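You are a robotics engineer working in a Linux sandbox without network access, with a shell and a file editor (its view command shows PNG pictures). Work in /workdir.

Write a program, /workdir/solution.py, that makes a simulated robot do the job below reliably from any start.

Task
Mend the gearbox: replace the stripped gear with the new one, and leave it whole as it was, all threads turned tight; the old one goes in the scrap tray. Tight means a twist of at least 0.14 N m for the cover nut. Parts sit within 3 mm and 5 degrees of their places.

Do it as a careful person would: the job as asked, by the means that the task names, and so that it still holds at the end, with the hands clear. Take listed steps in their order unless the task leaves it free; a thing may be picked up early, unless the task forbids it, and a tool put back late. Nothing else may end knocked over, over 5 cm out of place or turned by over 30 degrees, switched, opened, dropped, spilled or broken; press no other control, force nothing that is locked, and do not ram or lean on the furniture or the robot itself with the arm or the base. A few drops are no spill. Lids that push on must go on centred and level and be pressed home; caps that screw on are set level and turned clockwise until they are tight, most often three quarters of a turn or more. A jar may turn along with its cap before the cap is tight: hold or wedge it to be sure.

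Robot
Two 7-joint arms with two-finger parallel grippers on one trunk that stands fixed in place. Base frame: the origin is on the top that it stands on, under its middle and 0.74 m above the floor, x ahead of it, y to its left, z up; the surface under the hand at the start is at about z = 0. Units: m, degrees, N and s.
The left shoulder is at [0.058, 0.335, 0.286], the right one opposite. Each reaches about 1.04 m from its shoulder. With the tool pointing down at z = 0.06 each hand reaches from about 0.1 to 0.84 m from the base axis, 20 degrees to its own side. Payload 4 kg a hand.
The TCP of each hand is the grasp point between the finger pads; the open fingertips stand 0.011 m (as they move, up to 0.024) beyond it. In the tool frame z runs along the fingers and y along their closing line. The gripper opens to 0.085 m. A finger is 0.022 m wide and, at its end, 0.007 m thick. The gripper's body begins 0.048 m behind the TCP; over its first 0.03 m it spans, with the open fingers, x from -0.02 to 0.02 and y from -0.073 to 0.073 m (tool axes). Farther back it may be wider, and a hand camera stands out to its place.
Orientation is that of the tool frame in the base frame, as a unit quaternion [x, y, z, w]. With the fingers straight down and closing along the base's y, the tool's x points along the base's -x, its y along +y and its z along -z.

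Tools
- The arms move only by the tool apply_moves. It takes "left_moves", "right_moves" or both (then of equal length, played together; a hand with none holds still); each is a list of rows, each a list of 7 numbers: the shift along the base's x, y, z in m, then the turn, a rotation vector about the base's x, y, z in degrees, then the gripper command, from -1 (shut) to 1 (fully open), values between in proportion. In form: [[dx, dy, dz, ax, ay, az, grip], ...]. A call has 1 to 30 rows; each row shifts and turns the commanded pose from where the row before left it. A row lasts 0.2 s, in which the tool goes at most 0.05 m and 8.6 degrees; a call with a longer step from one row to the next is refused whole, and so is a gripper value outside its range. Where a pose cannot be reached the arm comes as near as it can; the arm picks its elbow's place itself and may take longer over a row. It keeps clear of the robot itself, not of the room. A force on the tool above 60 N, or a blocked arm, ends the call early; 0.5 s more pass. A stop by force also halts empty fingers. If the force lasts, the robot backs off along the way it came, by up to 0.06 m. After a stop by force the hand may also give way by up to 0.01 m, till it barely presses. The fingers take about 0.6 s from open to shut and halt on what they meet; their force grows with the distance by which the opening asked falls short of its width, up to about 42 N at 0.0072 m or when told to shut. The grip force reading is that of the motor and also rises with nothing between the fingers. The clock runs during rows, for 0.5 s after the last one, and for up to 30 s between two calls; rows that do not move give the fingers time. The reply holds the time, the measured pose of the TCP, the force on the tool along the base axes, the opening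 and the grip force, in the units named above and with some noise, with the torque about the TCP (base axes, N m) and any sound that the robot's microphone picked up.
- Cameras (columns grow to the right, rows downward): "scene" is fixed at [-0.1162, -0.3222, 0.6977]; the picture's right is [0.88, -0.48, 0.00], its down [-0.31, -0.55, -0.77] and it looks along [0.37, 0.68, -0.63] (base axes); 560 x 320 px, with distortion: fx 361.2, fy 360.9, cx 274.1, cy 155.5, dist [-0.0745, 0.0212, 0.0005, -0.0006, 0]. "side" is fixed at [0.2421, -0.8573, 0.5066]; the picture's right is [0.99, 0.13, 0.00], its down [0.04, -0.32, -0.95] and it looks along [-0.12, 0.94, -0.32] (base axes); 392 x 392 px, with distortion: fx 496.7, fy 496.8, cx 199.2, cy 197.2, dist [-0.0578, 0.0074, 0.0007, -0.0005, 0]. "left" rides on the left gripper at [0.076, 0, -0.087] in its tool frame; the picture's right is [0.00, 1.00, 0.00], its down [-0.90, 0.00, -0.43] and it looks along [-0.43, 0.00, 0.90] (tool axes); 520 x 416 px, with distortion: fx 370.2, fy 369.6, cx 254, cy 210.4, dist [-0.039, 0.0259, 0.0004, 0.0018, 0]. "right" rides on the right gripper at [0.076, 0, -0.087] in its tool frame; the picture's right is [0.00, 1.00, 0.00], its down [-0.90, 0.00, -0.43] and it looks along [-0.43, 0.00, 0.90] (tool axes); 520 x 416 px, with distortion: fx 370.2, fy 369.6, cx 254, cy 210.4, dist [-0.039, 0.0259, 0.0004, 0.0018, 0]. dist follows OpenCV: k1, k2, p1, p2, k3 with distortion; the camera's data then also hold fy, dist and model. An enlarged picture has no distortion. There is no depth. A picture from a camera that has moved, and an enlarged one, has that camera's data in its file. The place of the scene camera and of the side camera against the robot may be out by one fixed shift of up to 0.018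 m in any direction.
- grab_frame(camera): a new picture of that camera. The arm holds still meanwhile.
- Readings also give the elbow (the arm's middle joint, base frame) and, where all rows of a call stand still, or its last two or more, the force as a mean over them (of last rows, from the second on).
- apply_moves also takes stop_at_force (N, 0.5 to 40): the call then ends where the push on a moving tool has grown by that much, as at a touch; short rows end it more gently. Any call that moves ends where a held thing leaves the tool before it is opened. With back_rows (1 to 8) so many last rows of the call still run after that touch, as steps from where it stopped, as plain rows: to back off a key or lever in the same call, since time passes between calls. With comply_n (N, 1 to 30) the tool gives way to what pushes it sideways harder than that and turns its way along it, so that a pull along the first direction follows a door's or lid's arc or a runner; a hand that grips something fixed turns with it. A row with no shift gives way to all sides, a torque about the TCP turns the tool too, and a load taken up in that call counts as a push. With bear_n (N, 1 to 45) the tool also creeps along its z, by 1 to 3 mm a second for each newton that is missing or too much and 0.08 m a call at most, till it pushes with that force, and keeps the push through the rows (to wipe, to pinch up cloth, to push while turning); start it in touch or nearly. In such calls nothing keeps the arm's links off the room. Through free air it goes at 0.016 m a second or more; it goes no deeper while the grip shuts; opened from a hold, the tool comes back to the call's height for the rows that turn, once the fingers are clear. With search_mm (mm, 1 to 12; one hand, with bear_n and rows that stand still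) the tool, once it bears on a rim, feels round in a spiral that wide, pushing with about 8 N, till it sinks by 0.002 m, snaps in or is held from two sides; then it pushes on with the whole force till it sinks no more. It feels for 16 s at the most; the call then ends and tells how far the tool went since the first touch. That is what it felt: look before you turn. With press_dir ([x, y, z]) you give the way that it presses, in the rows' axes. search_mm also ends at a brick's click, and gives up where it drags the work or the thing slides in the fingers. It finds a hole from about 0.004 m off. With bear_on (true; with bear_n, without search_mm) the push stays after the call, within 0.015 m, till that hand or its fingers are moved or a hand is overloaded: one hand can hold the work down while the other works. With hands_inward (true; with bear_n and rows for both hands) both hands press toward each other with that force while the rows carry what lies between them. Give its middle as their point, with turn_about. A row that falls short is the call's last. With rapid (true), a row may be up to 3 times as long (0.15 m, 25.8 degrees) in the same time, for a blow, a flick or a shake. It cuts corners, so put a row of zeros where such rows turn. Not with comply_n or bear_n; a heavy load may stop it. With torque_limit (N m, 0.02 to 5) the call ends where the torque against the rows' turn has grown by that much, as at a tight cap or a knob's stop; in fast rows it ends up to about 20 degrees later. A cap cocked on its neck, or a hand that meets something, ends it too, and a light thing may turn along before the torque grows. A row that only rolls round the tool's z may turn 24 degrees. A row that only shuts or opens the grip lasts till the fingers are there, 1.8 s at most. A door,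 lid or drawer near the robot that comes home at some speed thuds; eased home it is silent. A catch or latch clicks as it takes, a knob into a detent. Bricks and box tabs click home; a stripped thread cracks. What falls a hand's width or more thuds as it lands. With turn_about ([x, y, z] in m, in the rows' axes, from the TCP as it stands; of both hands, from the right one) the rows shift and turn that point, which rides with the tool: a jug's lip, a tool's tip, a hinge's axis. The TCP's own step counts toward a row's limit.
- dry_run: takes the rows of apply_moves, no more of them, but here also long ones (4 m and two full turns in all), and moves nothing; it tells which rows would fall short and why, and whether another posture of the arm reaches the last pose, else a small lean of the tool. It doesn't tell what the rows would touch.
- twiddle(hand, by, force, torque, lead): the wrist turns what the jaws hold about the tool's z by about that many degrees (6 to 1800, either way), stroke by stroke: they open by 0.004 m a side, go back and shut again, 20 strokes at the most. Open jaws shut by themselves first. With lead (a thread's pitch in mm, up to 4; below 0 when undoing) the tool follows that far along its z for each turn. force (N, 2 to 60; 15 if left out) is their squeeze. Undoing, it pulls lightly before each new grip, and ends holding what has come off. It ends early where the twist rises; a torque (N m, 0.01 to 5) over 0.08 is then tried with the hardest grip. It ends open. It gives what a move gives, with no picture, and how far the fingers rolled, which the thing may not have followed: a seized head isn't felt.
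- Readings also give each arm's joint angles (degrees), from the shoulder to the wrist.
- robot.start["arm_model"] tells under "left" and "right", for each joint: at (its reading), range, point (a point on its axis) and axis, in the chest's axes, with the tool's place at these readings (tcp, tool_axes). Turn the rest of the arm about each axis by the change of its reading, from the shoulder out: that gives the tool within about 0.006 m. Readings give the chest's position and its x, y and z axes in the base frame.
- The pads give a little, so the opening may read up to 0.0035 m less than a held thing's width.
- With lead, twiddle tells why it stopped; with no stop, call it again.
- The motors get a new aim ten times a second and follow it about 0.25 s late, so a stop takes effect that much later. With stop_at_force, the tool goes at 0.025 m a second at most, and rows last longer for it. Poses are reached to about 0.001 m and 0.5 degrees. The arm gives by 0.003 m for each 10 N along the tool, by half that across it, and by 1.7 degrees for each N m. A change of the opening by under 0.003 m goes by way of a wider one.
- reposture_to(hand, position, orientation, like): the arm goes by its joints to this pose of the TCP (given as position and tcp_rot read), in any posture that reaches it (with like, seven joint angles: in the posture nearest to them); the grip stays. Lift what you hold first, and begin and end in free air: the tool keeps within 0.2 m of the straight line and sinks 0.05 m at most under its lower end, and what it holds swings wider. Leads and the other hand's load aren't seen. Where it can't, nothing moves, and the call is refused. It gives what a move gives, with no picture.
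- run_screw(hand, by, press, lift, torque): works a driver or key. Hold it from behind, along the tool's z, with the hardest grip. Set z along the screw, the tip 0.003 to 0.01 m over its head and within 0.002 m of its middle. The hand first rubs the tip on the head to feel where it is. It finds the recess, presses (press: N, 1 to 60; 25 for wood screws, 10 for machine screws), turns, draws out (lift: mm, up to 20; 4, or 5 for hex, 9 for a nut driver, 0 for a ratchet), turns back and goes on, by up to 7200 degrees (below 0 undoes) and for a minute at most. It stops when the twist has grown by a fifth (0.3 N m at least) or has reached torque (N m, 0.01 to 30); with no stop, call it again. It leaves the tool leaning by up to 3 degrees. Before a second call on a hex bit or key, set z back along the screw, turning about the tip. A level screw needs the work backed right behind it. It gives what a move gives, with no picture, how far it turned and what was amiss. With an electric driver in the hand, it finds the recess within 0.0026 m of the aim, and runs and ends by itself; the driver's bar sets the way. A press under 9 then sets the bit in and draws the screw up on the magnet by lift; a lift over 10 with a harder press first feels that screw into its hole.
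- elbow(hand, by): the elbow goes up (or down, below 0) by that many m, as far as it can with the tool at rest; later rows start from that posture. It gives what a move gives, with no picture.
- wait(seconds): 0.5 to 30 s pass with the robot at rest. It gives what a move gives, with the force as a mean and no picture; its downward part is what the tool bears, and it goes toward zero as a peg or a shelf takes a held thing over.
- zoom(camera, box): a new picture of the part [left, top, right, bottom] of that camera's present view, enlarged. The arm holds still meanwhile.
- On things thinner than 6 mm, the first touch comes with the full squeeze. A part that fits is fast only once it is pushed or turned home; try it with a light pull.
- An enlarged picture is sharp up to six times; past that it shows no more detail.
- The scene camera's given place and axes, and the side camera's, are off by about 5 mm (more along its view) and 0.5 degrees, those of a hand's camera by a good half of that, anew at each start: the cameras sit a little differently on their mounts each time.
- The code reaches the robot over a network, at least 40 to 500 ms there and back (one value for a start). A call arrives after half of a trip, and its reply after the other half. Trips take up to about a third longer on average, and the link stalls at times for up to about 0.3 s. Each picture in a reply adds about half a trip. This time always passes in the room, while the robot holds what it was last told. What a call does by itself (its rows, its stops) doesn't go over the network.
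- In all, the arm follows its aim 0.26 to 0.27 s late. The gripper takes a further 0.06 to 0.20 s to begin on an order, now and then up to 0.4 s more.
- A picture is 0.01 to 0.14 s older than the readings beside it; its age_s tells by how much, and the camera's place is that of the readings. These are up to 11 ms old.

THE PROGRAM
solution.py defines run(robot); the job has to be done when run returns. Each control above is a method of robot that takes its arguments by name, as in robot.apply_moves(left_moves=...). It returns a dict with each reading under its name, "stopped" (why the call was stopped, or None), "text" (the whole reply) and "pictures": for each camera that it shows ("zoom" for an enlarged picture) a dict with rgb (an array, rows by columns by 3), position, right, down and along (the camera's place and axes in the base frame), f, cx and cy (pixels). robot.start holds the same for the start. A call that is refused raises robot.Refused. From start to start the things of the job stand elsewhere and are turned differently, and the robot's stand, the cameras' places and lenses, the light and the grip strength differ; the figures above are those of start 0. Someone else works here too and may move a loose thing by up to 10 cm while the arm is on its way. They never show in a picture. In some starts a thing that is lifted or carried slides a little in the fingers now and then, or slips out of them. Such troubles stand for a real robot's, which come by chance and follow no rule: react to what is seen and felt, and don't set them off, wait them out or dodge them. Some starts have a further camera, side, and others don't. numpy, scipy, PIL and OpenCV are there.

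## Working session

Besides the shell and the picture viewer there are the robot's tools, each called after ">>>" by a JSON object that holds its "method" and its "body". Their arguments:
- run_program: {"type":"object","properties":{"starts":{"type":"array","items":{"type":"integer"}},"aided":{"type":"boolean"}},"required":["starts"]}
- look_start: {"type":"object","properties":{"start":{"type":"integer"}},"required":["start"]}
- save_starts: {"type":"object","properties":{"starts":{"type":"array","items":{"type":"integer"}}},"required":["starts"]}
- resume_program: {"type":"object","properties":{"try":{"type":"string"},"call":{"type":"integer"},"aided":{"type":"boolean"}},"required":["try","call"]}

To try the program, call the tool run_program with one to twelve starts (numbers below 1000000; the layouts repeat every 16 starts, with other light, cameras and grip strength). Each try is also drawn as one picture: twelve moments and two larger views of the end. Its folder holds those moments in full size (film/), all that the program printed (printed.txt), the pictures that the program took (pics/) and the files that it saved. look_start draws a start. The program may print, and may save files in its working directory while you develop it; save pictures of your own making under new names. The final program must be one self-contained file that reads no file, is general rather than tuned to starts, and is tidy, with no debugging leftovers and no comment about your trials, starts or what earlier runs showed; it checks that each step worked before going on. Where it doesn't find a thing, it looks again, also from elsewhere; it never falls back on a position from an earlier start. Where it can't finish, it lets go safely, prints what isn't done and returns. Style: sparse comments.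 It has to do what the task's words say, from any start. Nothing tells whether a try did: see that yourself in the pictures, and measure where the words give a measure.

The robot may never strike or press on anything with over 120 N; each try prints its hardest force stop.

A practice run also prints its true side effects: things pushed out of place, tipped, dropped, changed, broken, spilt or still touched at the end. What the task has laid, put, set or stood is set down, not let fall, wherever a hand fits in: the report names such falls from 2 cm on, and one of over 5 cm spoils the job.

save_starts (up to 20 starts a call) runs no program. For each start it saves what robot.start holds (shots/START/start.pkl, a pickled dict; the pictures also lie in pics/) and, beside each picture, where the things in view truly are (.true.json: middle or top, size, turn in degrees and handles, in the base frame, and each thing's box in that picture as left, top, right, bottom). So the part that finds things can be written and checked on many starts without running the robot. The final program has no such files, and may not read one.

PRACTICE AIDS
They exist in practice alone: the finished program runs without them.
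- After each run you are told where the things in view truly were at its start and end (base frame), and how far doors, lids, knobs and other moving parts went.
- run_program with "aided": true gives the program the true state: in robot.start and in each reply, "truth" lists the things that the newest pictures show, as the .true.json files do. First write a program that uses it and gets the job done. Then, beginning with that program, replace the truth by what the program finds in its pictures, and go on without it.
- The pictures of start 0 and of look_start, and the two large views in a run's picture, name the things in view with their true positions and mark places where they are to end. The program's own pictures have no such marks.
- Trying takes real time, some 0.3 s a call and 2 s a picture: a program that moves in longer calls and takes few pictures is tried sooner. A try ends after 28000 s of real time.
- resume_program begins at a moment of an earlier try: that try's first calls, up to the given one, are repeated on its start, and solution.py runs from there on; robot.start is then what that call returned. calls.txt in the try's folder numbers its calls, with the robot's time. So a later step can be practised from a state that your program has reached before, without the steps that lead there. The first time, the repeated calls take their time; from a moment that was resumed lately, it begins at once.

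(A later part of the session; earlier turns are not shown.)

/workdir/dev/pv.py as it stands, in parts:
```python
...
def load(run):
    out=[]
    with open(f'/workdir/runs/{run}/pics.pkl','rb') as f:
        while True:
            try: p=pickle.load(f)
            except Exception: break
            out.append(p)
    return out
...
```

```bash
cd /workdir; grep -v " dry " runs/031_start5/log.txt | sed -n '/== unscrew/,/== set down/p' | cut -c1-260; for s in 0 5; do grep -v " dry " runs/031_start$s/log.txt | grep -B6 -A12 "== slip" | cut -c1-170; done; python3 - <<'E'
import pickle,numpy as np
d=pickle.load(open('shots/0/start.pkl','rb')); m=d['arm_model']['right']; P=np.array(m['point']); print(P, m['tcp'], m['range']); print(np.linalg.norm(P[3]-P[1]),np.linalg.norm(P[5]-P[3]),np.linalg.norm(P[5]-m['tcp']))
E
```

```text
# == unscrew
38 app1 t52.3 [162.4 242.3 139.8] y-270.2 l-0.0 F[-0.2, 0.4, 0.0] M[0.04, -0.04, 0.01] w28.0 g0  
40 app10 t55.3 [159.2 275.6 116.8] y-209.7 l-0.1 F[-0.5, -1.2, 0.9] M[-0.01, -0.03, -0.02] w28.0 g0  
41 app1 t56.1 [160.2 277.1 116.5] y-209.8 l-0.2 F[-0.1, -0.9, -0.3] M[-0.01, 0.03, -0.02] w28.0 g0  
42 app6 t57.9 [160.0 279.1 89.6] y-209.8 l-0.2 F[-0.6, 0.2, 0.9] M[0.0, 0.01, -0.01] w28.0 g0 stop=4 
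# span -270 -150
50 app5 t60.2 [160.6 276.9 91.2] y-269.4 l0.0 F[0.1, 0.4, 0.0] M[-0.02, 0.04, 0.02] w28.0 g0  
51 app1 t61.0 [160.5 276.8 90.7] y-269.0 l0.0 F[-0.9, -0.5, -0.3] M[0.01, -0.01, 0.0] w28.0 g0  
52 app1 t61.8 [160.4 276.8 90.8] y-269.0 l0.0 F[0.1, -0.2, 0.2] M[0.03, -0.01, 0.03] w28.0 g0  
53 app1 t62.6 [160.4 276.8 90.8] y-269.0 l0.0 F[-0.7, 0.7, -0.1] M[0.01, 0.0, -0.04] w28.0 g0  
54 app1 t63.4 [160.4 276.8 90.8] y-269.0 l0.0 F[-0.4, 0.5, -0.4] M[-0.02, 0.01, -0.01] w28.0 g0  
55 app1 t64.3 [160.1 276.8 90.9] y-269.2 l0.1 F[-1.3, 0.0, -0.2] M[-0.01, -0.01, 0.01] w19.9 g41  
56 app15 t67.9 [160.5 277.9 91.3] y-150.5 l0.3 F[1.5, 3.5, -0.5] M[0.13, -0.03, -0.02] w19.9 g41  nut[160, 278, 69] y28 t0 
57 app5 t69.8 [160.6 277.9 91.3] y-150.5 l0.3 F[0.4, -0.2, 0.5] M[0.0, -0.01, 0.01] w19.9 g41 stop=4 nut[160, 277, 69] y29 t0 stopped in row 5 (right hand): the force on the tool changed by as much as was asked; the commanded pose now lies on the row's line, a
58 app7 t73.1 [159.6 277.3 91.0] y-266.4 l0.2 F[0.0, -0.6, 0.1] M[-0.01, -0.02, -0.01] w27.8 g0  right hand out of reach, approached as far as the arm can: row 7 (row 7: the arm would meet the robot's body; short by 0.0 m and 4.0 degrees)
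59 app1 t74.1 [159.9 277.1 90.8] y-266.4 l0.1 F[0.5, 0.1, -0.2] M[-0.01, 0.0, -0.01] w19.8 g40  
60 app5 t76.1 [160.3 277.6 91.2] y-151.0 l0.1 F[0.9, 2.0, -0.2] M[-0.01, -0.13, 0.03] w19.8 g40  nut[160, 277, 70] y144 t0 right hand out of reach, approached as far as the arm can: row 5 (row 5: the arm would meet the robot's body; short by 0.0 m and 5.0 degr
61 app5 t77.3 [160.3 277.7 91.2] y-150.9 l0.1 F[0.1, 0.8, 0.1] M[-0.09, -0.1, 0.01] w19.8 g41 stop=4 stopped in row 4 (right hand): the force on the tool changed by as much as was asked; the commanded pose now lies on the row's line, as far along as the tool g
62 app7 t80.0 [159.3 277.4 92.1] y-269.5 l0.1 F[1.1, 0.3, 0.7] M[0.0, 0.01, -0.01] w27.5 g0  
63 app1 t81.2 [160.0 276.6 91.0] y-269.4 l0.1 F[-1.5, -0.3, -0.3] M[-0.05, -0.16, -0.01] w20.1 g41  nut[160, 278, 70] y144 t0 
64 app5 t83.2 [161.0 278.0 91.4] y-150.6 l0.3 F[0.1, 3.2, -0.4] M[-0.1, -0.05, -0.01] w20.1 g41  nut[160, 277, 70] y-97 t0 
65 app5 t84.7 [160.9 278.0 91.4] y-150.5 l0.3 F[-0.1, 3.6, -3.8] M[-0.02, -0.04, -0.02] w20.1 g40 stop=4 
# turned 360
66 app2 t85.7 [160.9 277.9 91.4] y-150.5 l0.3 F[0.5, 5.1, -9.0] M[0.09, -0.07, 0.03] w20.1 g40 stop=10 
# == set down nut
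# == unscrew
226 app1 t165.0 [175.7 275.0 173.9] y-179.7 l-25.1 F[-0.7, 0.4, -1.1] M[0.03, -0.01, 0.02] w28.2 g0  
228 app8 t167.5 [161.8 279.4 117.3] y-210.1 l0.0 F[-0.3, -0.1, 0.6] M[-0.03, 0.01, 0.0] w28.2 g0  forme[213, -142, 20] y-88 t0 
229 app1 t168.3 [159.4 276.8 118.7] y-210.1 l0.0 F[0.9, -0.1, 0.4] M[-0.02, -0.06, 0.0] w28.2 g0  forme[37, -142, 20] y-92 t0 
230 app6 t170.1 [158.0 277.2 91.1] y-210.0 l0.0 F[-0.3, -1.0, 0.2] M[0.04, 0.0, -0.01] w28.2 g0 stop=4 
# span -240 -165
241 app4 t172.3 [160.0 277.3 92.0] y-240.1 l0.1 F[-0.3, -0.2, -0.3] M[-0.03, 0.02, 0.02] w28.2 g0  
242 app1 t173.2 [160.2 277.3 91.8] y-240.1 l0.1 F[-0.5, 0.0, 0.8] M[-0.06, -0.03, 0.01] w20.0 g41  nut[160, 277, 70] y-97 t0 
243 app10 t175.8 [160.2 277.5 92.0] y-165.1 l0.1 F[-0.3, -1.0, 0.4] M[0.0, -0.04, 0.01] w20.0 g41  nut[160, 278, 70] y-22 t0 
244 app5 t177.1 [160.2 277.5 92.0] y-165.2 l0.1 F[-0.4, 0.3, 0.3] M[0.01, -0.01, 0.06] w20.0 g40 stop=4 stopped in row 4 (right hand): the force on the tool changed by as much as was asked; the commanded pose now lies on the row's line, as far along as the too
245 app6 t179.3 [159.2 277.8 92.8] y-240.0 l0.1 F[0.0, 0.1, 0.1] M[-0.03, -0.01, 0.02] w27.9 g0  
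246 app1 t180.3 [159.7 277.8 92.5] y-239.9 l0.1 F[0.4, 1.6, 0.1] M[0.0, -0.02, 0.01] w20.0 g41  nut[160, 277, 70] y-23 t0 
247 app4 t181.8 [159.6 277.4 92.7] y-164.6 l0.0 F[-0.3, -0.3, -0.1] M[0.01, -0.07, 0.02] w20.0 g41  nut[160, 278, 70] y53 t0 
248 app5 t183.2 [159.7 277.4 92.7] y-164.8 l-0.1 F[0.2, -0.2, -0.1] M[0.01, -0.03, 0.01] w20.0 g41 stop=4 nut[160, 278, 70] y52 t0 stopped in row 4 (right hand): the force on the tool changed by as much as was asked; the commanded pose now lies on the row's li
249 app6 t185.5 [159.2 277.6 93.1] y-240.3 l-0.4 F[-0.2, 0.0, -0.3] M[0.02, 0.0, -0.03] w28.0 g0  nut[160, 277, 70] y52 t0 
250 app1 t186.4 [160.1 277.4 92.5] y-240.1 l-0.3 F[-0.4, -2.0, 0.3] M[0.03, -0.06, -0.03] w19.8 g41  nut[160, 278, 70] y52 t0 
251 app4 t188.7 [160.2 277.7 92.7] y-164.9 l0.0 F[-0.7, 1.7, -0.4] M[-0.02, -0.02, 0.02] w19.8 g41  nut[160, 277, 71] y128 t0 
252 app5 t189.8 [160.2 277.7 92.7] y-164.9 l0.0 F[-0.6, -0.3, 0.0] M[0.03, 0.03, 0.0] w19.8 g41 stop=4 stopped in row 3 (right hand): the force on the tool changed by as much as was asked; the commanded pose now lies on the row's line, as far along as the tool
253 app6 t192.0 [159.6 277.4 92.9] y-240.0 l-0.1 F[0.7, -0.7, 0.3] M[-0.02, 0.01, -0.03] w28.4 g0  nut[160, 278, 71] y127 t0 
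254 app1 t193.4 [159.9 278.1 92.1] y-240.1 l-0.2 F[1.0, 2.0, 0.5] M[0.0, -0.04, -0.01] w20.3 g41  nut[160, 277, 71] y128 t0 
255 app4 t194.8 [159.3 277.3 92.1] y-165.4 l0.1 F[1.0, 1.5, -0.8] M[-0.1, -0.17, -0.02] w20.3 g41  nut[160, 277, 71] y-158 t0 
256 app5 t196.2 [159.3 277.3 92.1] y-165.1 l0.2 F[-0.2, -0.2, -0.2] M[0.01, 0.02, 0.02] w20.3 g41 stop=4 nut[160, 278, 71] y-157 t0 stopped in row 4 (right hand): the force on the tool changed by as much as was asked; the commanded pose now lies on the row's l
257 app6 t199.4 [161.3 276.0 93.4] y-240.0 l-0.3 F[0.1, 0.0, -0.2] M[0.04, 0.03, 0.02] w28.0 g0  
258 app1 t200.2 [160.2 278.2 92.3] y-239.9 l-0.3 F[0.4, 1.7, -0.5] M[0.03, -0.06, 0.03] w28.0 g0  
259 app1 t201.7 [158.8 277.6 92.3] y-239.9 l-0.3 F[-0.5, -0.2, 0.6] M[0.02, 0.0, -0.01] w28.0 g0  
260 app1 t202.5 [159.7 276.8 92.5] y-240.0 l-0.3 F[-0.3, 0.5, 1.1] M[0.02, -0.02, 0.04] w28.0 g0  
261 app1 t203.7 [160.0 277.1 92.7] y-239.9 l-0.3 F[1.3, 0.9, 1.3] M[0.03, 0.02, 0.01] w20.1 g41  nut[160, 277, 71] y-157 t0 
262 app4 t205.1 [160.0 277.7 92.9] y-165.2 l0.3 F[1.1, -1.4, 0.7] M[-0.07, -0.12, -0.01] w20.1 g41  nut[160, 277, 71] y-83 t0 
263 app5 t206.4 [160.0 277.7 92.9] y-164.8 l0.3 F[0.8, -1.1, -0.5] M[-0.03, -0.02, -0.01] w20.1 g41 stop=4 nut[160, 278, 71] y-83 t0 stopped in row 4 (right hand): the force on the tool changed by as much as was asked; the commanded pose now lies on the row's 
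264 app6 t208.2 [158.4 277.6 93.0] y-188.6 l-0.1 F[0.7, -0.2, -0.6] M[0.02, -0.01, 0.02] w28.2 g0  right hand out of reach, approached as far as the arm can: row 4 (row 4: the arm would meet the robot's body; short by 0.0 m and 14.0 degrees)
265 app1 t209.0 [160.0 277.9 92.9] y-188.4 l-0.1 F[-0.2, 0.0, 0.5] M[0.02, 0.0, -0.01] w28.2 g0  
266 app1 t210.2 [159.9 277.4 92.8] y-188.4 l-0.1 F[-1.1, -0.4, 0.0] M[-0.1, -0.01, 0.01] w20.0 g41  nut[160, 277, 71] y-83 t0 
267 app4 t212.2 [159.9 277.5 92.9] y-151.3 l-0.1 F[0.4, 0.7, -1.8] M[-0.01, -0.02, -0.04] w20.0 g41  nut[160, 277, 71] y-45 t0 right hand out of reach, approached as far as the arm can: row 3 (row 3: the arm would meet the robot's body; short by 0.001 m and 19
268 app5 t213.6 [159.9 277.5 92.9] y-151.3 l-0.1 F[0.1, 0.3, -0.8] M[0.0, 0.0, -0.02] w20.0 g41 stop=4 nut[160, 278, 71] y-45 t0 stopped in row 4 (right hand): the force on the tool changed by as much as was asked; the commanded pose now lies on the row's line
269 app6 t216.7 [161.8 277.8 94.9] y-239.7 l0.0 F[-0.6, -0.1, 0.3] M[0.0, 0.03, 0.04] w27.6 g0  
270 app1 t217.5 [159.6 277.5 92.8] y-239.7 l0.1 F[-0.4, -0.3, -0.5] M[-0.02, -0.03, 0.0] w27.6 g0  
271 app1 t218.6 [159.9 277.7 93.2] y-239.6 l0.1 F[1.0, 0.0, -0.3] M[-0.01, 0.05, -0.01] w19.7 g41  nut[160, 277, 71] y-45 t0 
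272 app4 t220.0 [159.7 277.3 93.4] y-164.3 l0.0 F[-1.0, 1.3, 0.8] M[-0.1, -0.08, 0.02] w19.7 g40  nut[160, 277, 71] y30 t0 
273 app5 t221.3 [159.8 277.3 93.4] y-164.6 l0.0 F[-1.0, 0.8, 0.5] M[-0.1, -0.01, 0.02] w19.7 g41 stop=4 stopped in row 4 (right hand): the force on the tool changed by as much as was asked; the commanded pose now lies on the row's line, as far along as the too
274 app6 t223.4 [158.8 277.8 93.5] y-240.3 l-0.2 F[0.8, 0.6, 0.2] M[-0.01, 0.02, -0.02] w27.7 g0  
275 app1 t224.2 [160.1 277.7 93.0] y-240.1 l-0.1 F[-0.4, -0.1, 0.2] M[0.01, 0.02, 0.0] w27.7 g0  
276 app1 t225.4 [159.9 277.6 93.2] y-240.1 l-0.1 F[-0.6, 0.4, -0.4] M[-0.08, 0.08, -0.02] w19.9 g41  
277 app4 t227.0 [159.8 277.6 93.5] y-165.1 l0.1 F[-1.2, -1.0, 0.0] M[-0.01, 0.01, -0.03] w19.9 g40  nut[160, 277, 72] y105 t0 
278 app5 t228.3 [159.8 277.6 93.5] y-165.1 l0.1 F[0.8, -0.3, 0.8] M[-0.04, 0.0, 0.03] w19.9 g41 stop=4 stopped in row 4 (right hand): the force on the tool changed by as much as was asked; the commanded pose now lies on the row's line, as far along as the tool
279 app6 t230.4 [159.9 278.1 94.6] y-240.2 l-0.1 F[-0.7, 0.5, -0.3] M[0.02, 0.0, -0.03] w27.6 g0  
280 app1 t231.1 [160.7 276.6 92.7] y-239.9 l-0.1 F[-0.3, 1.3, -0.3] M[0.0, 0.0, -0.04] w27.6 g0  
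281 app1 t231.9 [159.6 276.9 94.1] y-239.9 l-0.1 F[0.2, 1.0, 0.3] M[-0.01, 0.0, 0.01] w27.6 g0  
282 app1 t233.7 [159.9 277.1 94.2] y-239.9 l-0.1 F[1.8, 0.9, 0.6] M[0.02, 0.0, 0.01] w19.8 g41  
283 app4 t234.5 [160.0 277.1 94.2] y-231.2 l-0.1 F[2.7, 1.0, 1.4] M[-0.05, -0.01, 0.01] w19.8 g41  nut[160, 277, 72] y114 t0 right hand out of reach, approached as far as the arm can: row 1 (row 1: the arm would meet the robot's body; short by 0.0 m and 10.0 d
284 app5 t236.0 [160.0 277.2 94.2] y-231.1 l0.0 F[0.6, 1.1, 1.1] M[0.02, -0.04, -0.01] w19.8 g41 stop=4 stopped in row 5 (right hand): the force on the tool changed by as much as was asked; the commanded pose now lies on the row's line, as far along as the too
285 app3 t237.7 [159.1 277.1 94.0] y-240.0 l-0.0 F[-0.3, 0.2, -0.7] M[0.02, -0.01, -0.02] w27.7 g0  
286 app1 t238.7 [159.8 277.4 93.9] y-240.0 l-0.0 F[1.8, 2.2, -0.3] M[0.05, -0.02, 0.04] w20.1 g41  
287 app4 t239.4 [159.8 277.4 93.9] y-231.8 l0.1 F[2.8, 1.8, 0.4] M[0.01, 0.06, 0.01] w20.1 g41  nut[160, 277, 72] y122 t0 right hand out of reach, approached as far as the arm can: row 1 (row 1: the arm would meet the robot's body; short by 0.0 m and 10.0 degr
288 app5 t240.9 [159.8 277.4 93.9] y-231.7 l0.1 F[1.2, 0.6, -0.7] M[-0.03, -0.02, -0.01] w20.1 g40 stop=4 stopped in row 5 (right hand): the force on the tool changed by as much as was asked; the commanded pose now lies on the row's line, as far along as the t
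289 app3 t242.3 [159.2 276.8 93.8] y-239.7 l0.1 F[-0.6, -0.7, 0.4] M[0.03, 0.02, -0.02] w27.9 g0  
290 app1 t243.3 [160.0 277.2 94.2] y-239.7 l0.1 F[2.0, 0.6, 0.1] M[0.05, -0.06, 0.01] w20.1 g41  
291 app4 t244.8 [160.2 277.5 94.4] y-165.1 l0.2 F[2.4, 2.3, 0.6] M[0.18, -0.03, -0.03] w20.1 g41  nut[160, 278, 72] y-163 t0 
292 app5 t246.2 [160.2 277.5 94.4] y-164.9 l0.1 F[2.2, 2.1, -0.2] M[-0.04, 0.02, -0.02] w20.1 g40 stop=4 nut[160, 277, 72] y-163 t0 stopped in row 4 (right hand): the force on the tool changed by as much as was asked; the commanded pose now lies on the row's l
293 app6 t247.9 [158.5 277.0 94.5] y-189.6 l-0.1 F[-0.7, 0.6, -0.5] M[0.01, 0.0, 0.0] w28.2 g0  right hand out of reach, approached as far as the arm can: row 4 (row 4: the arm would meet the robot's body; short by 0.0 m and 13.0 degrees)
294 app1 t248.7 [160.1 277.3 94.2] y-189.6 l-0.1 F[0.4, -0.5, -0.1] M[-0.02, 0.0, 0.03] w28.2 g0  
295 app1 t249.9 [160.1 277.5 94.1] y-189.6 l-0.1 F[0.3, 1.5, -0.3] M[0.02, -0.02, -0.01] w19.9 g41  
296 app4 t251.1 [160.1 277.4 94.2] y-151.2 l0.1 F[0.8, 2.7, -0.8] M[0.0, -0.08, 0.02] w19.9 g41  nut[160, 277, 72] y-125 t0 right hand out of reach, approached as far as the arm can: row 3 (row 3: the arm would meet the robot's body; short by 0.001 m and 18.0 
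297 app5 t252.6 [160.1 277.5 94.2] y-151.2 l-0.0 F[-0.5, 0.2, -0.1] M[0.0, -0.04, -0.04] w19.9 g41 stop=4 stopped in row 5 (right hand): the force on the tool changed by as much as was asked; the commanded pose now lies on the row's line, as far along as the t
298 app6 t254.8 [159.2 277.0 94.7] y-240.3 l-0.2 F[0.2, -0.8, -0.5] M[0.02, 0.0, 0.02] w27.9 g0  
299 app1 t255.8 [160.0 277.5 94.4] y-240.2 l-0.3 F[2.1, 1.8, 0.6] M[0.02, -0.08, 0.04] w19.9 g41  
300 app4 t257.3 [159.9 277.5 94.7] y-165.1 l0.4 F[1.1, 1.0, 0.7] M[-0.07, -0.12, -0.02] w19.9 g41  nut[160, 277, 72] y-50 t0 
301 app5 t258.6 [159.9 277.5 94.7] y-165.1 l0.2 F[0.8, 0.1, 0.2] M[-0.03, -0.03, -0.02] w19.9 g41 stop=4 stopped in row 4 (right hand): the force on the tool changed by as much as was asked; the commanded pose now lies on the row's line, as far along as the to
302 app6 t260.7 [159.5 277.5 95.2] y-240.3 l-0.2 F[-0.6, 0.7, -0.7] M[-0.02, -0.05, -0.02] w27.7 g0  
303 app1 t261.7 [160.3 277.3 94.9] y-240.2 l0.0 F[-0.2, 1.9, 0.4] M[0.0, 0.03, -0.05] w19.9 g41  
304 app4 t263.1 [160.3 277.6 95.1] y-165.1 l0.3 F[2.4, 1.0, 0.5] M[-0.04, -0.14, 0.0] w19.9 g41  nut[160, 277, 72] y25 t0 
305 app5 t264.6 [160.3 277.6 95.1] y-165.1 l0.3 F[0.7, 0.8, -0.5] M[-0.05, -0.02, 0.0] w19.9 g40 stop=4 stopped in row 4 (right hand): the force on the tool changed by as much as was asked; the commanded pose now lies on the row's line, as far along as the too
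306 app6 t266.6 [158.4 277.1 95.3] y-225.2 l-0.1 F[0.3, 0.0, -0.7] M[0.04, 0.03, -0.01] w27.5 g0  right hand out of reach, approached as far as the arm can: row 6 (row 6: the arm would meet the robot's body; short by 0.0 m and 15.0 degrees)
307 app1 t267.4 [160.2 277.1 94.1] y-225.1 l-0.1 F[0.6, -1.3, -0.8] M[-0.01, 0.01, 0.01] w27.5 g0  
308 app1 t268.6 [160.0 277.3 95.0] y-225.0 l-0.1 F[-0.1, 0.6, 0.4] M[0.03, -0.02, 0.01] w20.1 g41  nut[160, 278, 72] y25 t0 
309 app4 t270.1 [160.0 277.4 95.2] y-151.4 l0.3 F[1.0, 2.1, 0.2] M[-0.03, 0.02, 0.01] w20.1 g41  nut[160, 277, 73] y99 t0 
310 app5 t271.5 [159.9 277.4 95.2] y-151.5 l0.3 F[-0.4, 0.8, 0.4] M[-0.02, -0.04, 0.02] w20.1 g41 stop=4 stopped in row 4 (right hand): the force on the tool changed by as much as was asked; the commanded pose now lies on the row's line, as far along as the to
311 app6 t273.9 [159.3 277.1 95.6] y-239.8 l-0.1 F[0.3, 0.2, 0.2] M[0.02, 0.0, 0.01] w27.5 g0  
312 app1 t275.0 [160.1 277.3 94.8] y-240.0 l-0.1 F[0.2, -0.3, 0.1] M[0.03, -0.05, 0.02] w19.9 g41  nut[160, 278, 73] y99 t0 
313 app4 t276.5 [160.3 277.6 95.1] y-164.8 l-0.1 F[-0.2, -0.1, 0.4] M[0.03, -0.07, 0.02] w19.9 g41  nut[160, 278, 73] y174 t0 
314 app5 t277.7 [160.2 277.5 95.1] y-164.8 l0.0 F[0.5, 0.1, -0.4] M[0.0, 0.02, 0.02] w19.9 g41 stop=4 nut[160, 277, 73] y174 t0 stopped in row 3 (right hand): the force on the tool changed by as much as was asked; the commanded pose now lies on the row's line,
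315 app6 t279.8 [159.2 276.8 96.1] y-240.3 l-0.2 F[-0.2, -0.4, 0.2] M[0.02, 0.05, 0.0] w27.5 g0  
316 app1 t280.6 [160.0 277.6 95.6] y-239.9 l-0.2 F[-0.2, -0.7, -0.1] M[-0.02, 0.02, -0.01] w27.5 g0  
317 app1 t281.8 [160.1 277.6 95.6] y-239.9 l-0.2 F[0.1, 0.5, 0.6] M[-0.03, -0.05, -0.06] w20.1 g41  
318 app4 t283.3 [160.2 277.7 95.8] y-164.9 l0.0 F[0.3, 0.6, 2.5] M[0.03, -0.01, -0.01] w20.1 g41  nut[160, 278, 73] y-111 t0 
319 app5 t284.7 [160.2 277.7 95.8] y-165.1 l0.0 F[-0.2, -0.3, -1.1] M[0.03, -0.01, -0.04] w20.1 g41 stop=4 nut[160, 277, 73] y-111 t0 stopped in row 4 (right hand): the force on the tool changed by as much as was asked; the commanded pose now lies on the row's
320 app6 t287.1 [158.8 277.7 95.6] y-240.0 l0.0 F[0.1, 0.9, -0.2] M[0.02, -0.01, -0.02] w27.8 g0  
321 app1 t287.9 [160.0 276.8 95.4] y-239.8 l0.1 F[-0.4, -0.5, -0.2] M[-0.01, -0.01, -0.01] w27.8 g0  
322 app1 t289.1 [160.1 276.9 95.6] y-239.8 l0.1 F[1.0, 0.6, -0.6] M[0.01, -0.01, -0.01] w20.0 g41  nut[160, 278, 73] y-111 t0 
323 app4 t290.6 [160.5 277.6 95.7] y-164.6 l0.2 F[1.0, 3.2, -0.5] M[-0.06, -0.13, 0.06] w20.0 g41  nut[160, 277, 73] y-36 t0 
324 app5 t292.1 [160.5 277.6 95.7] y-164.6 l0.1 F[-0.2, 1.0, 1.0] M[-0.01, -0.03, 0.01] w20.0 g41 stop=4 stopped in row 5 (right hand): the force on the tool changed by as much as was asked; the commanded pose now lies on the row's line, as far along as the to
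325 app6 t294.3 [159.9 276.9 96.0] y-240.6 l-0.1 F[-0.3, 0.0, 0.9] M[-0.07, -0.02, -0.02] w27.8 g0  nut[160, 277, 73] y-37 t0 
326 app1 t295.8 [160.4 276.7 96.4] y-240.4 l-0.1 F[0.7, 1.3, -0.4] M[0.06, -0.01, -0.03] w20.1 g41  
327 app4 t297.4 [160.6 277.8 96.6] y-165.2 l0.2 F[2.5, 1.0, 0.4] M[-0.05, 0.01, 0.0] w20.1 g41  nut[160, 277, 73] y39 t0 
328 app5 t299.1 [160.6 277.8 96.6] y-165.1 l0.4 F[1.7, 3.0, -0.6] M[-0.04, -0.02, -0.01] w20.1 g41 stop=4 stopped in row 5 (right hand): the force on the tool changed by as much as was asked; the commanded pose now lies on the row's line, as far along as the t
329 app6 t301.1 [159.3 276.2 96.1] y-240.5 l-0.2 F[-0.6, 0.2, 0.4] M[-0.03, -0.03, 0.04] w27.4 g0  nut[160, 277, 73] y38 t0 
330 app1 t301.9 [160.0 277.0 95.9] y-240.4 l-0.1 F[0.0, 0.0, 0.0] M[0.02, 0.01, 0.03] w27.4 g0  
331 app1 t302.9 [160.1 277.5 96.2] y-240.4 l-0.1 F[1.0, 0.8, 0.5] M[-0.02, 0.0, -0.05] w19.8 g40  nut[160, 277, 73] y39 t0 
332 app4 t304.3 [160.1 277.5 96.4] y-165.1 l0.1 F[1.6, 3.4, 1.2] M[0.04, -0.13, -0.04] w19.8 g41  nut[160, 277, 74] y114 t0 
333 app5 t305.6 [160.1 277.5 96.4] y-165.1 l-0.0 F[0.9, 3.1, -0.8] M[-0.03, -0.12, -0.03] w19.8 g41 stop=4 stopped in row 4 (right hand): the force on the tool changed by as much as was asked; the commanded pose now lies on the row's line, as far along as the 
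334 app6 t307.7 [158.8 277.6 96.2] y-224.4 l0.0 F[0.1, 0.3, -0.5] M[-0.02, -0.04, -0.03] w28.3 g0  right hand out of reach, approached as far as the arm can: row 6 (row 6: the arm would meet the robot's body; short by 0.0 m and 16.0 degrees)
335 app1 t308.4 [160.0 277.1 96.3] y-224.3 l0.0 F[0.4, -0.1, -0.7] M[0.02, 0.01, -0.01] w28.3 g0  
336 app1 t309.6 [160.2 277.3 96.4] y-224.3 l-0.1 F[0.7, 0.9, 0.5] M[0.06, -0.03, -0.02] w20.2 g41  
337 app4 t311.1 [160.3 277.5 96.6] y-152.0 l0.0 F[0.7, 1.6, 1.6] M[0.03, -0.12, 0.0] w20.2 g41  nut[160, 277, 74] y-174 t0 
338 app5 t312.5 [160.2 277.5 96.6] y-152.0 l0.1 F[1.2, 2.3, 0.3] M[-0.05, -0.05, -0.01] w20.2 g41 stop=4 stopped in row 4 (right hand): the force on the tool changed by as much as was asked; the commanded pose now lies on the row's line, as far along as the to
339 app6 t314.8 [159.4 277.0 97.1] y-240.4 l-0.3 F[0.2, -0.5, 0.1] M[-0.03, 0.05, 0.0] w27.5 g0  
340 app1 t315.9 [160.2 277.2 97.0] y-240.3 l-0.2 F[2.6, 1.7, 0.5] M[0.04, -0.05, -0.02] w20.2 g41  
341 app4 t317.4 [160.3 277.5 97.2] y-165.4 l0.1 F[2.2, 2.8, 0.3] M[0.09, -0.13, 0.04] w20.2 g41  nut[160, 277, 74] y-99 t0 
342 app5 t318.9 [160.3 277.4 97.2] y-165.4 l0.2 F[0.5, 0.3, 0.2] M[0.03, 0.0, 0.0] w20.2 g40 stop=4 nut[160, 278, 74] y-99 t0 stopped in row 5 (right hand): the force on the tool changed by as much as was asked; the commanded pose now lies on the row's line, a
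343 app6 t320.7 [158.5 276.8 96.1] y-188.0 l-0.2 F[-0.7, -0.4, -0.4] M[0.03, 0.0, 0.01] w27.6 g0  nut[160, 277, 74] y-99 t0 right hand out of reach, approached as far as the arm can: row 4 (row 4: the arm would meet the robot's body; short by 0.0 m and 14.0 de
344 app1 t321.4 [158.9 278.0 96.5] y-187.8 l-0.2 F[-0.5, 0.3, 0.2] M[-0.01, -0.01, 0.02] w27.6 g0  
345 app1 t322.2 [159.8 277.2 96.0] y-187.8 l-0.2 F[0.5, -0.4, 0.6] M[-0.01, -0.02, 0.01] w27.6 g0  
346 app1 t323.2 [159.8 277.5 96.2] y-187.9 l-0.2 F[-0.9, 1.2, 0.1] M[0.0, 0.05, -0.03] w20.0 g41  
347 app4 t324.4 [159.8 277.3 96.3] y-151.2 l0.1 F[0.5, 3.1, 0.5] M[-0.02, -0.01, 0.0] w20.0 g40  nut[160, 277, 74] y-62 t0 right hand out of reach, approached as far as the arm can: row 3 (row 3: the arm would meet the robot's body; short by 0.0 m and 19.0 deg
348 app5 t326.1 [159.7 277.4 96.3] y-151.3 l0.1 F[-0.6, 0.2, -0.6] M[-0.04, -0.03, 0.03] w20.0 g41 stop=4 stopped in row 5 (right hand): the force on the tool changed by as much as was asked; the commanded pose now lies on the row's line, as far along as the t
349 app6 t329.2 [161.2 276.0 96.6] y-240.1 l-0.1 F[0.0, 0.4, 0.1] M[0.04, 0.0, 0.0] w28.0 g0  
350 app1 t330.8 [159.7 277.9 96.6] y-240.1 l-0.3 F[-0.3, -0.6, -0.7] M[0.03, 0.0, 0.02] w28.0 g0  
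351 app1 t331.8 [159.8 277.9 96.5] y-240.1 l-0.2 F[1.0, -0.2, 0.0] M[0.01, -0.04, -0.01] w20.1 g41  nut[160, 278, 74] y-62 t0 
352 app4 t333.3 [159.5 277.3 96.9] y-164.9 l0.0 F[0.1, 0.6, -0.9] M[-0.04, -0.11, 0.01] w20.1 g41  nut[160, 277, 74] y13 t0 
353 app5 t334.6 [159.4 277.3 96.9] y-164.9 l0.0 F[-0.6, -0.4, -0.1] M[-0.04, 0.05, 0.03] w20.1 g41 stop=4 stopped in row 4 (right hand): the force on the tool changed by as much as was asked; the commanded pose now lies on the row's line, as far along as the t
354 app6 t336.7 [159.5 278.3 95.5] y-240.4 l-0.1 F[0.9, -0.2, -0.5] M[0.03, 0.0, -0.01] w27.9 g0  nut[160, 278, 74] y13 t0 
355 app1 t337.4 [160.3 278.0 96.6] y-240.1 l0.0 F[0.4, 0.0, -0.7] M[0.01, 0.03, -0.01] w27.9 g0  
356 app1 t338.6 [160.0 277.7 96.7] y-240.1 l0.0 F[-0.8, -1.1, 1.0] M[-0.04, 0.05, 0.01] w20.0 g41  nut[160, 277, 74] y13 t0 
357 app4 t340.1 [159.6 277.4 97.0] y-165.1 l0.0 F[-1.5, 2.3, -0.4] M[-0.02, 0.01, -0.02] w20.0 g40  nut[160, 277, 74] y87 t0 
358 app5 t341.5 [159.6 277.4 97.0] y-165.2 l0.0 F[-0.7, -0.7, -0.5] M[0.04, 0.04, 0.01] w20.0 g41 stop=4 nut[160, 278, 74] y87 t0 stopped in row 4 (right hand): the force on the tool changed by as much as was asked; the commanded pose now lies on the row's lin
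359 app6 t343.7 [160.5 277.6 95.8] y-239.7 l-0.3 F[-0.8, 0.2, -0.1] M[-0.01, 0.02, 0.02] w27.6 g0  nut[160, 277, 74] y87 t0 
360 app1 t344.7 [160.3 277.2 95.6] y-239.7 l-0.2 F[-1.6, -1.9, 0.4] M[0.0, -0.02, 0.02] w20.1 g41  nut[160, 278, 74] y87 t0 
361 app4 t346.1 [160.3 277.5 95.8] y-164.9 l0.1 F[-0.7, -0.3, 0.0] M[-0.05, -0.09, 0.04] w20.1 g41  nut[160, 277, 75] y162 t0 
362 app5 t347.4 [160.3 277.6 95.8] y-164.9 l0.1 F[-0.1, -1.0, 0.6] M[-0.02, 0.02, 0.04] w20.1 g41 stop=4 stopped in row 3 (right hand): the force on the tool changed by as much as was asked; the commanded pose now lies on the row's line, as far along as the to
363 app6 t349.4 [159.5 277.6 96.9] y-240.3 l-0.1 F[0.9, 0.4, 0.5] M[-0.03, -0.01, 0.04] w27.8 g0  
364 app1 t350.6 [160.2 277.0 96.4] y-240.2 l0.0 F[-0.3, 0.3, 1.2] M[-0.02, 0.03, -0.02] w20.1 g41  
365 app4 t352.1 [160.5 277.6 96.6] y-164.8 l0.1 F[1.1, 2.5, 0.1] M[-0.01, -0.12, -0.01] w20.1 g41  nut[160, 277, 75] y-122 t0 
366 app5 t353.4 [160.5 277.6 96.6] y-164.8 l0.0 F[0.3, 0.1, -0.2] M[-0.03, 0.01, 0.04] w20.1 g41 stop=4 stopped in row 4 (right hand): the force on the tool changed by as much as was asked; the commanded pose now lies on the row's line, as far along as the too
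367 app6 t355.8 [159.3 277.3 96.6] y-240.4 l-0.1 F[-0.4, -0.1, -0.4] M[-0.03, -0.01, -0.01] w27.8 g0  nut[160, 277, 75] y-123 t0 
368 app1 t356.8 [159.8 277.8 96.7] y-240.4 l0.0 F[2.1, 1.4, 0.3] M[0.05, -0.03, -0.01] w20.3 g40  
369 app4 t357.6 [159.7 277.7 96.7] y-230.4 l0.0 F[2.0, 3.9, -0.7] M[-0.12, 0.09, -0.03] w20.3 g40  nut[160, 277, 75] y-113 t0 right hand out of reach, approached as far as the arm can: row 1 (row 1: the arm would meet the robot's body; short by 0.0 m and 9.0 d
370 app5 t358.9 [159.7 277.7 96.7] y-230.2 l-0.0 F[1.9, 3.2, 0.5] M[0.04, -0.02, -0.01] w20.3 g40 stop=4 stopped in row 4 (right hand): the force on the tool changed by as much as was asked; the commanded pose now lies on the row's line, as far along as the to
371 app3 t360.3 [158.8 277.2 96.9] y-240.3 l0.1 F[0.1, -0.2, -0.3] M[0.0, -0.02, 0.01] w27.7 g0  
372 app1 t361.1 [159.6 276.8 95.7] y-240.1 l0.1 F[0.0, 0.5, 0.4] M[0.02, -0.04, 0.0] w27.7 g0  
373 app1 t362.1 [159.8 277.8 96.1] y-240.0 l0.1 F[0.7, 2.2, 0.1] M[0.01, -0.01, 0.02] w20.2 g41  
374 app4 t363.5 [159.3 277.3 95.9] y-165.3 l0.1 F[0.3, 0.1, 0.3] M[0.01, 0.01, 0.04] w20.2 g41  nut[160, 277, 75] y-38 t0 
375 app5 t365.1 [159.4 277.0 101.1] y-165.4 l0.1 F[0.6, 0.0, -0.7] M[0.05, 0.01, 0.01] w20.2 g41 stop=4 nut[160, 277, 80] y-38 t0 
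# turned 2175
376 app2 t366.1 [158.4 277.4 106.7] y-165.4 l0.2 F[-0.1, -0.3, -0.6] M[-0.02, -0.01, -0.02] w20.2 g40 stop=10 nut[159, 277, 86] y-38 t0 
# == set down nut
1620 app10 t738.3 [159.3 229.6 90.1] y-93.0 l0.6 F[-0.6, -0.3, -0.3] M[-0.03, 0.03, -0.03] w27.5 g0  
1621 app1 t739.1 [159.3 228.0 90.6] y-93.1 l0.7 F[0.8, -1.4, 0.3] M[0.02, 0.06, 0.01] w27.5 g0  
1622 app1 t740.3 [159.8 228.0 90.7] y-93.2 l0.6 F[0.4, -0.2, 0.1] M[0.0, -0.05, 0.0] w19.8 g42  
1623 app16 t741.9 [160.2 227.8 90.7] y-142.5 l0.7 F[1.4, -0.5, 1.4] M[0.08, 0.02, -0.09] w19.8 g42 torq=0.08 nut[160, 228, 69] y-4 t0 stopped in row 6 (right hand): the t
1624 pic gap nut
# nut gap -0.0441 0.77 err [-0.2, -0.2, -0.0] t0/0
# == slip
1625 app3 t743.8 [159.7 228.4 90.2] y-158.8 l0.6 F[-0.1, 0.2, -0.4] M[-0.05, 0.0, 0.0] w27.7 g0  
1626 app1 t745.0 [159.5 227.5 90.1] y-158.9 l0.6 F[0.5, -1.1, -0.4] M[-0.04, 0.02, -0.07] w20.1 g42  
1627 app30 t749.2 [159.6 227.6 90.1] y-175.2 l0.5 F[-0.6, -2.2, 1.5] M[0.02, 0.06, -0.06] w20.1 g42 torq=0.25 nut[160, 228, 69] y-19 t0 stopped in row 9 (right hand): the
# twist -0.06
1628 app3 t750.5 [160.7 227.9 90.5] y-158.8 l0.6 F[0.8, 0.0, -0.3] M[-0.03, 0.05, 0.01] w27.8 g0  
1629 app1 t751.3 [159.4 228.0 89.9] y-158.9 l0.6 F[0.3, -0.3, 0.1] M[0.02, -0.02, 0.0] w27.8 g0  
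1630 app1 t752.5 [159.6 227.5 89.8] y-158.8 l0.5 F[1.0, -1.8, 0.0] M[-0.19, -0.1, -0.04] w20.3 g42  
1631 app30 t756.1 [159.6 227.5 89.8] y-174.8 l0.6 F[0.7, -0.9, 0.9] M[-0.03, -0.03, -0.09] w20.3 g42 torq=0.25 nut[160, 228, 69] y-20 t0 stopped in row 9 (right hand): th
# twist -0.09
1632 app1 t757.1 [159.5 227.8 89.9] y-174.5 l0.6 F[-0.7, -0.5, 0.2] M[0.0, -0.01, 0.0] w27.7 g0  
1633 app5 t758.7 [159.5 228.0 134.6] y-174.5 l0.6 F[1.0, -0.4, -0.3] M[-0.01, -0.03, 0.0] w27.7 g0  
1634 app1 t760.0 [159.4 228.0 134.8] y-174.5 l0.6 F[0.4, 0.5, -0.7] M[-0.02, 0.03, 0.02] w85.0 g0  
644 app10 t734.9 [160.1 277.7 90.7] y-269.7 l-0.2 F[1.7, -1.3, 0.1] M[0.03, -0.02, -0.01] w19.9 g41 torq=0.08 nut[160, 278, 69] y-37 t0 
645 app7 t737.9 [159.7 277.9 89.9] y-149.9 l0.0 F[-0.2, -0.7, 0.8] M[0.01, -0.03, 0.01] w28.1 g0  
646 app1 t738.9 [159.9 277.5 89.9] y-149.9 l0.0 F[0.2, -1.9, -0.1] M[0.01, -0.02, 0.05] w19.9 g41  
647 app10 t740.1 [159.9 277.6 89.9] y-167.4 l-0.0 F[0.5, -0.5, -0.5] M[0.05, -0.01, -0.04] w19.9 g40 torq=0.08 nut[160, 278, 69] y-55 t0 stopped in row 3 (right hand): th
648 pic gap nut
# nut gap -0.5812 0.80 err [-0.2, 0.5, -0.6] t0/0
# == slip
649 app3 t741.8 [159.5 277.6 90.4] y-179.9 l-0.0 F[-0.3, 0.6, 0.1] M[0.03, 0.01, 0.03] w28.3 g0  
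650 app1 t742.8 [160.2 277.8 90.8] y-179.8 l-0.0 F[-0.2, -0.3, 0.9] M[0.0, 0.02, 0.02] w20.1 g41  nut[160, 277, 69] y-55 t0 
651 app30 t753.8 [160.1 277.9 90.3] y-236.8 l-0.2 F[-0.1, 1.5, -0.9] M[-0.04, 0.07, 0.16] w20.1 g41 torq=0.25 nut[160, 278, 69] y-73 t0 
# twist 0.16
652 app5 t756.1 [159.8 276.9 89.3] y-180.2 l-0.2 F[1.1, 0.6, 0.0] M[0.07, -0.01, -0.01] w27.8 g0  
653 app1 t757.4 [159.5 277.7 90.8] y-180.3 l-0.1 F[0.3, 2.1, 0.8] M[0.2, -0.06, 0.06] w20.0 g40  
654 app30 t760.7 [159.7 277.8 90.8] y-193.8 l0.0 F[-0.4, 1.6, 1.2] M[0.08, 0.05, -0.06] w20.0 g41 torq=0.25 stopped in row 8 (right hand): the torque grew by the amount a
# twist -0.06
655 app1 t761.7 [159.7 277.6 90.7] y-193.8 l0.0 F[-0.6, -0.1, 0.7] M[0.0, -0.01, -0.02] w27.4 g0  
656 app5 t763.3 [159.6 277.9 136.6] y-193.7 l0.0 F[-0.8, -1.8, 0.3] M[0.0, 0.03, -0.02] w27.4 g0  forme[213, -142, 20] y-88 t0 
657 app1 t764.9 [159.6 277.6 135.6] y-193.8 l0.0 F[-1.2, -0.8, 0.5] M[-0.01, 0.02, 0.0] w85.4 g0  
659 app12 t768.3 [159.6 239.7 130.9] y-269.7 l0.1 F[-0.9, -0.1, -0.4] M[-0.01, 0.03, -0.04] w85.4 g0  forme[37, -142, 20] y-92 t0 
[[ 0.06   -0.33   -0.1283]
 [ 0.064  -0.3335  0.    ]
 [ 0.132  -0.2658  0.1874]
 [ 0.1904 -0.1898  0.3748]
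 [ 0.3105 -0.0346  0.3045]
 [ 0.3739  0.0424  0.2687]
 [ 0.3738  0.0425  0.1012]] [0.3738, 0.0425, -0.0408] [[-175.0, 175.0], [-126.0, 126.0], [-175.0, 175.0], [2.0, 145.0], [-175.0, 175.0], [-117.0, 117.0], [-175.0, 175.0]]
0.4208345161699549 0.3143983142448445 0.30950003231017603
```

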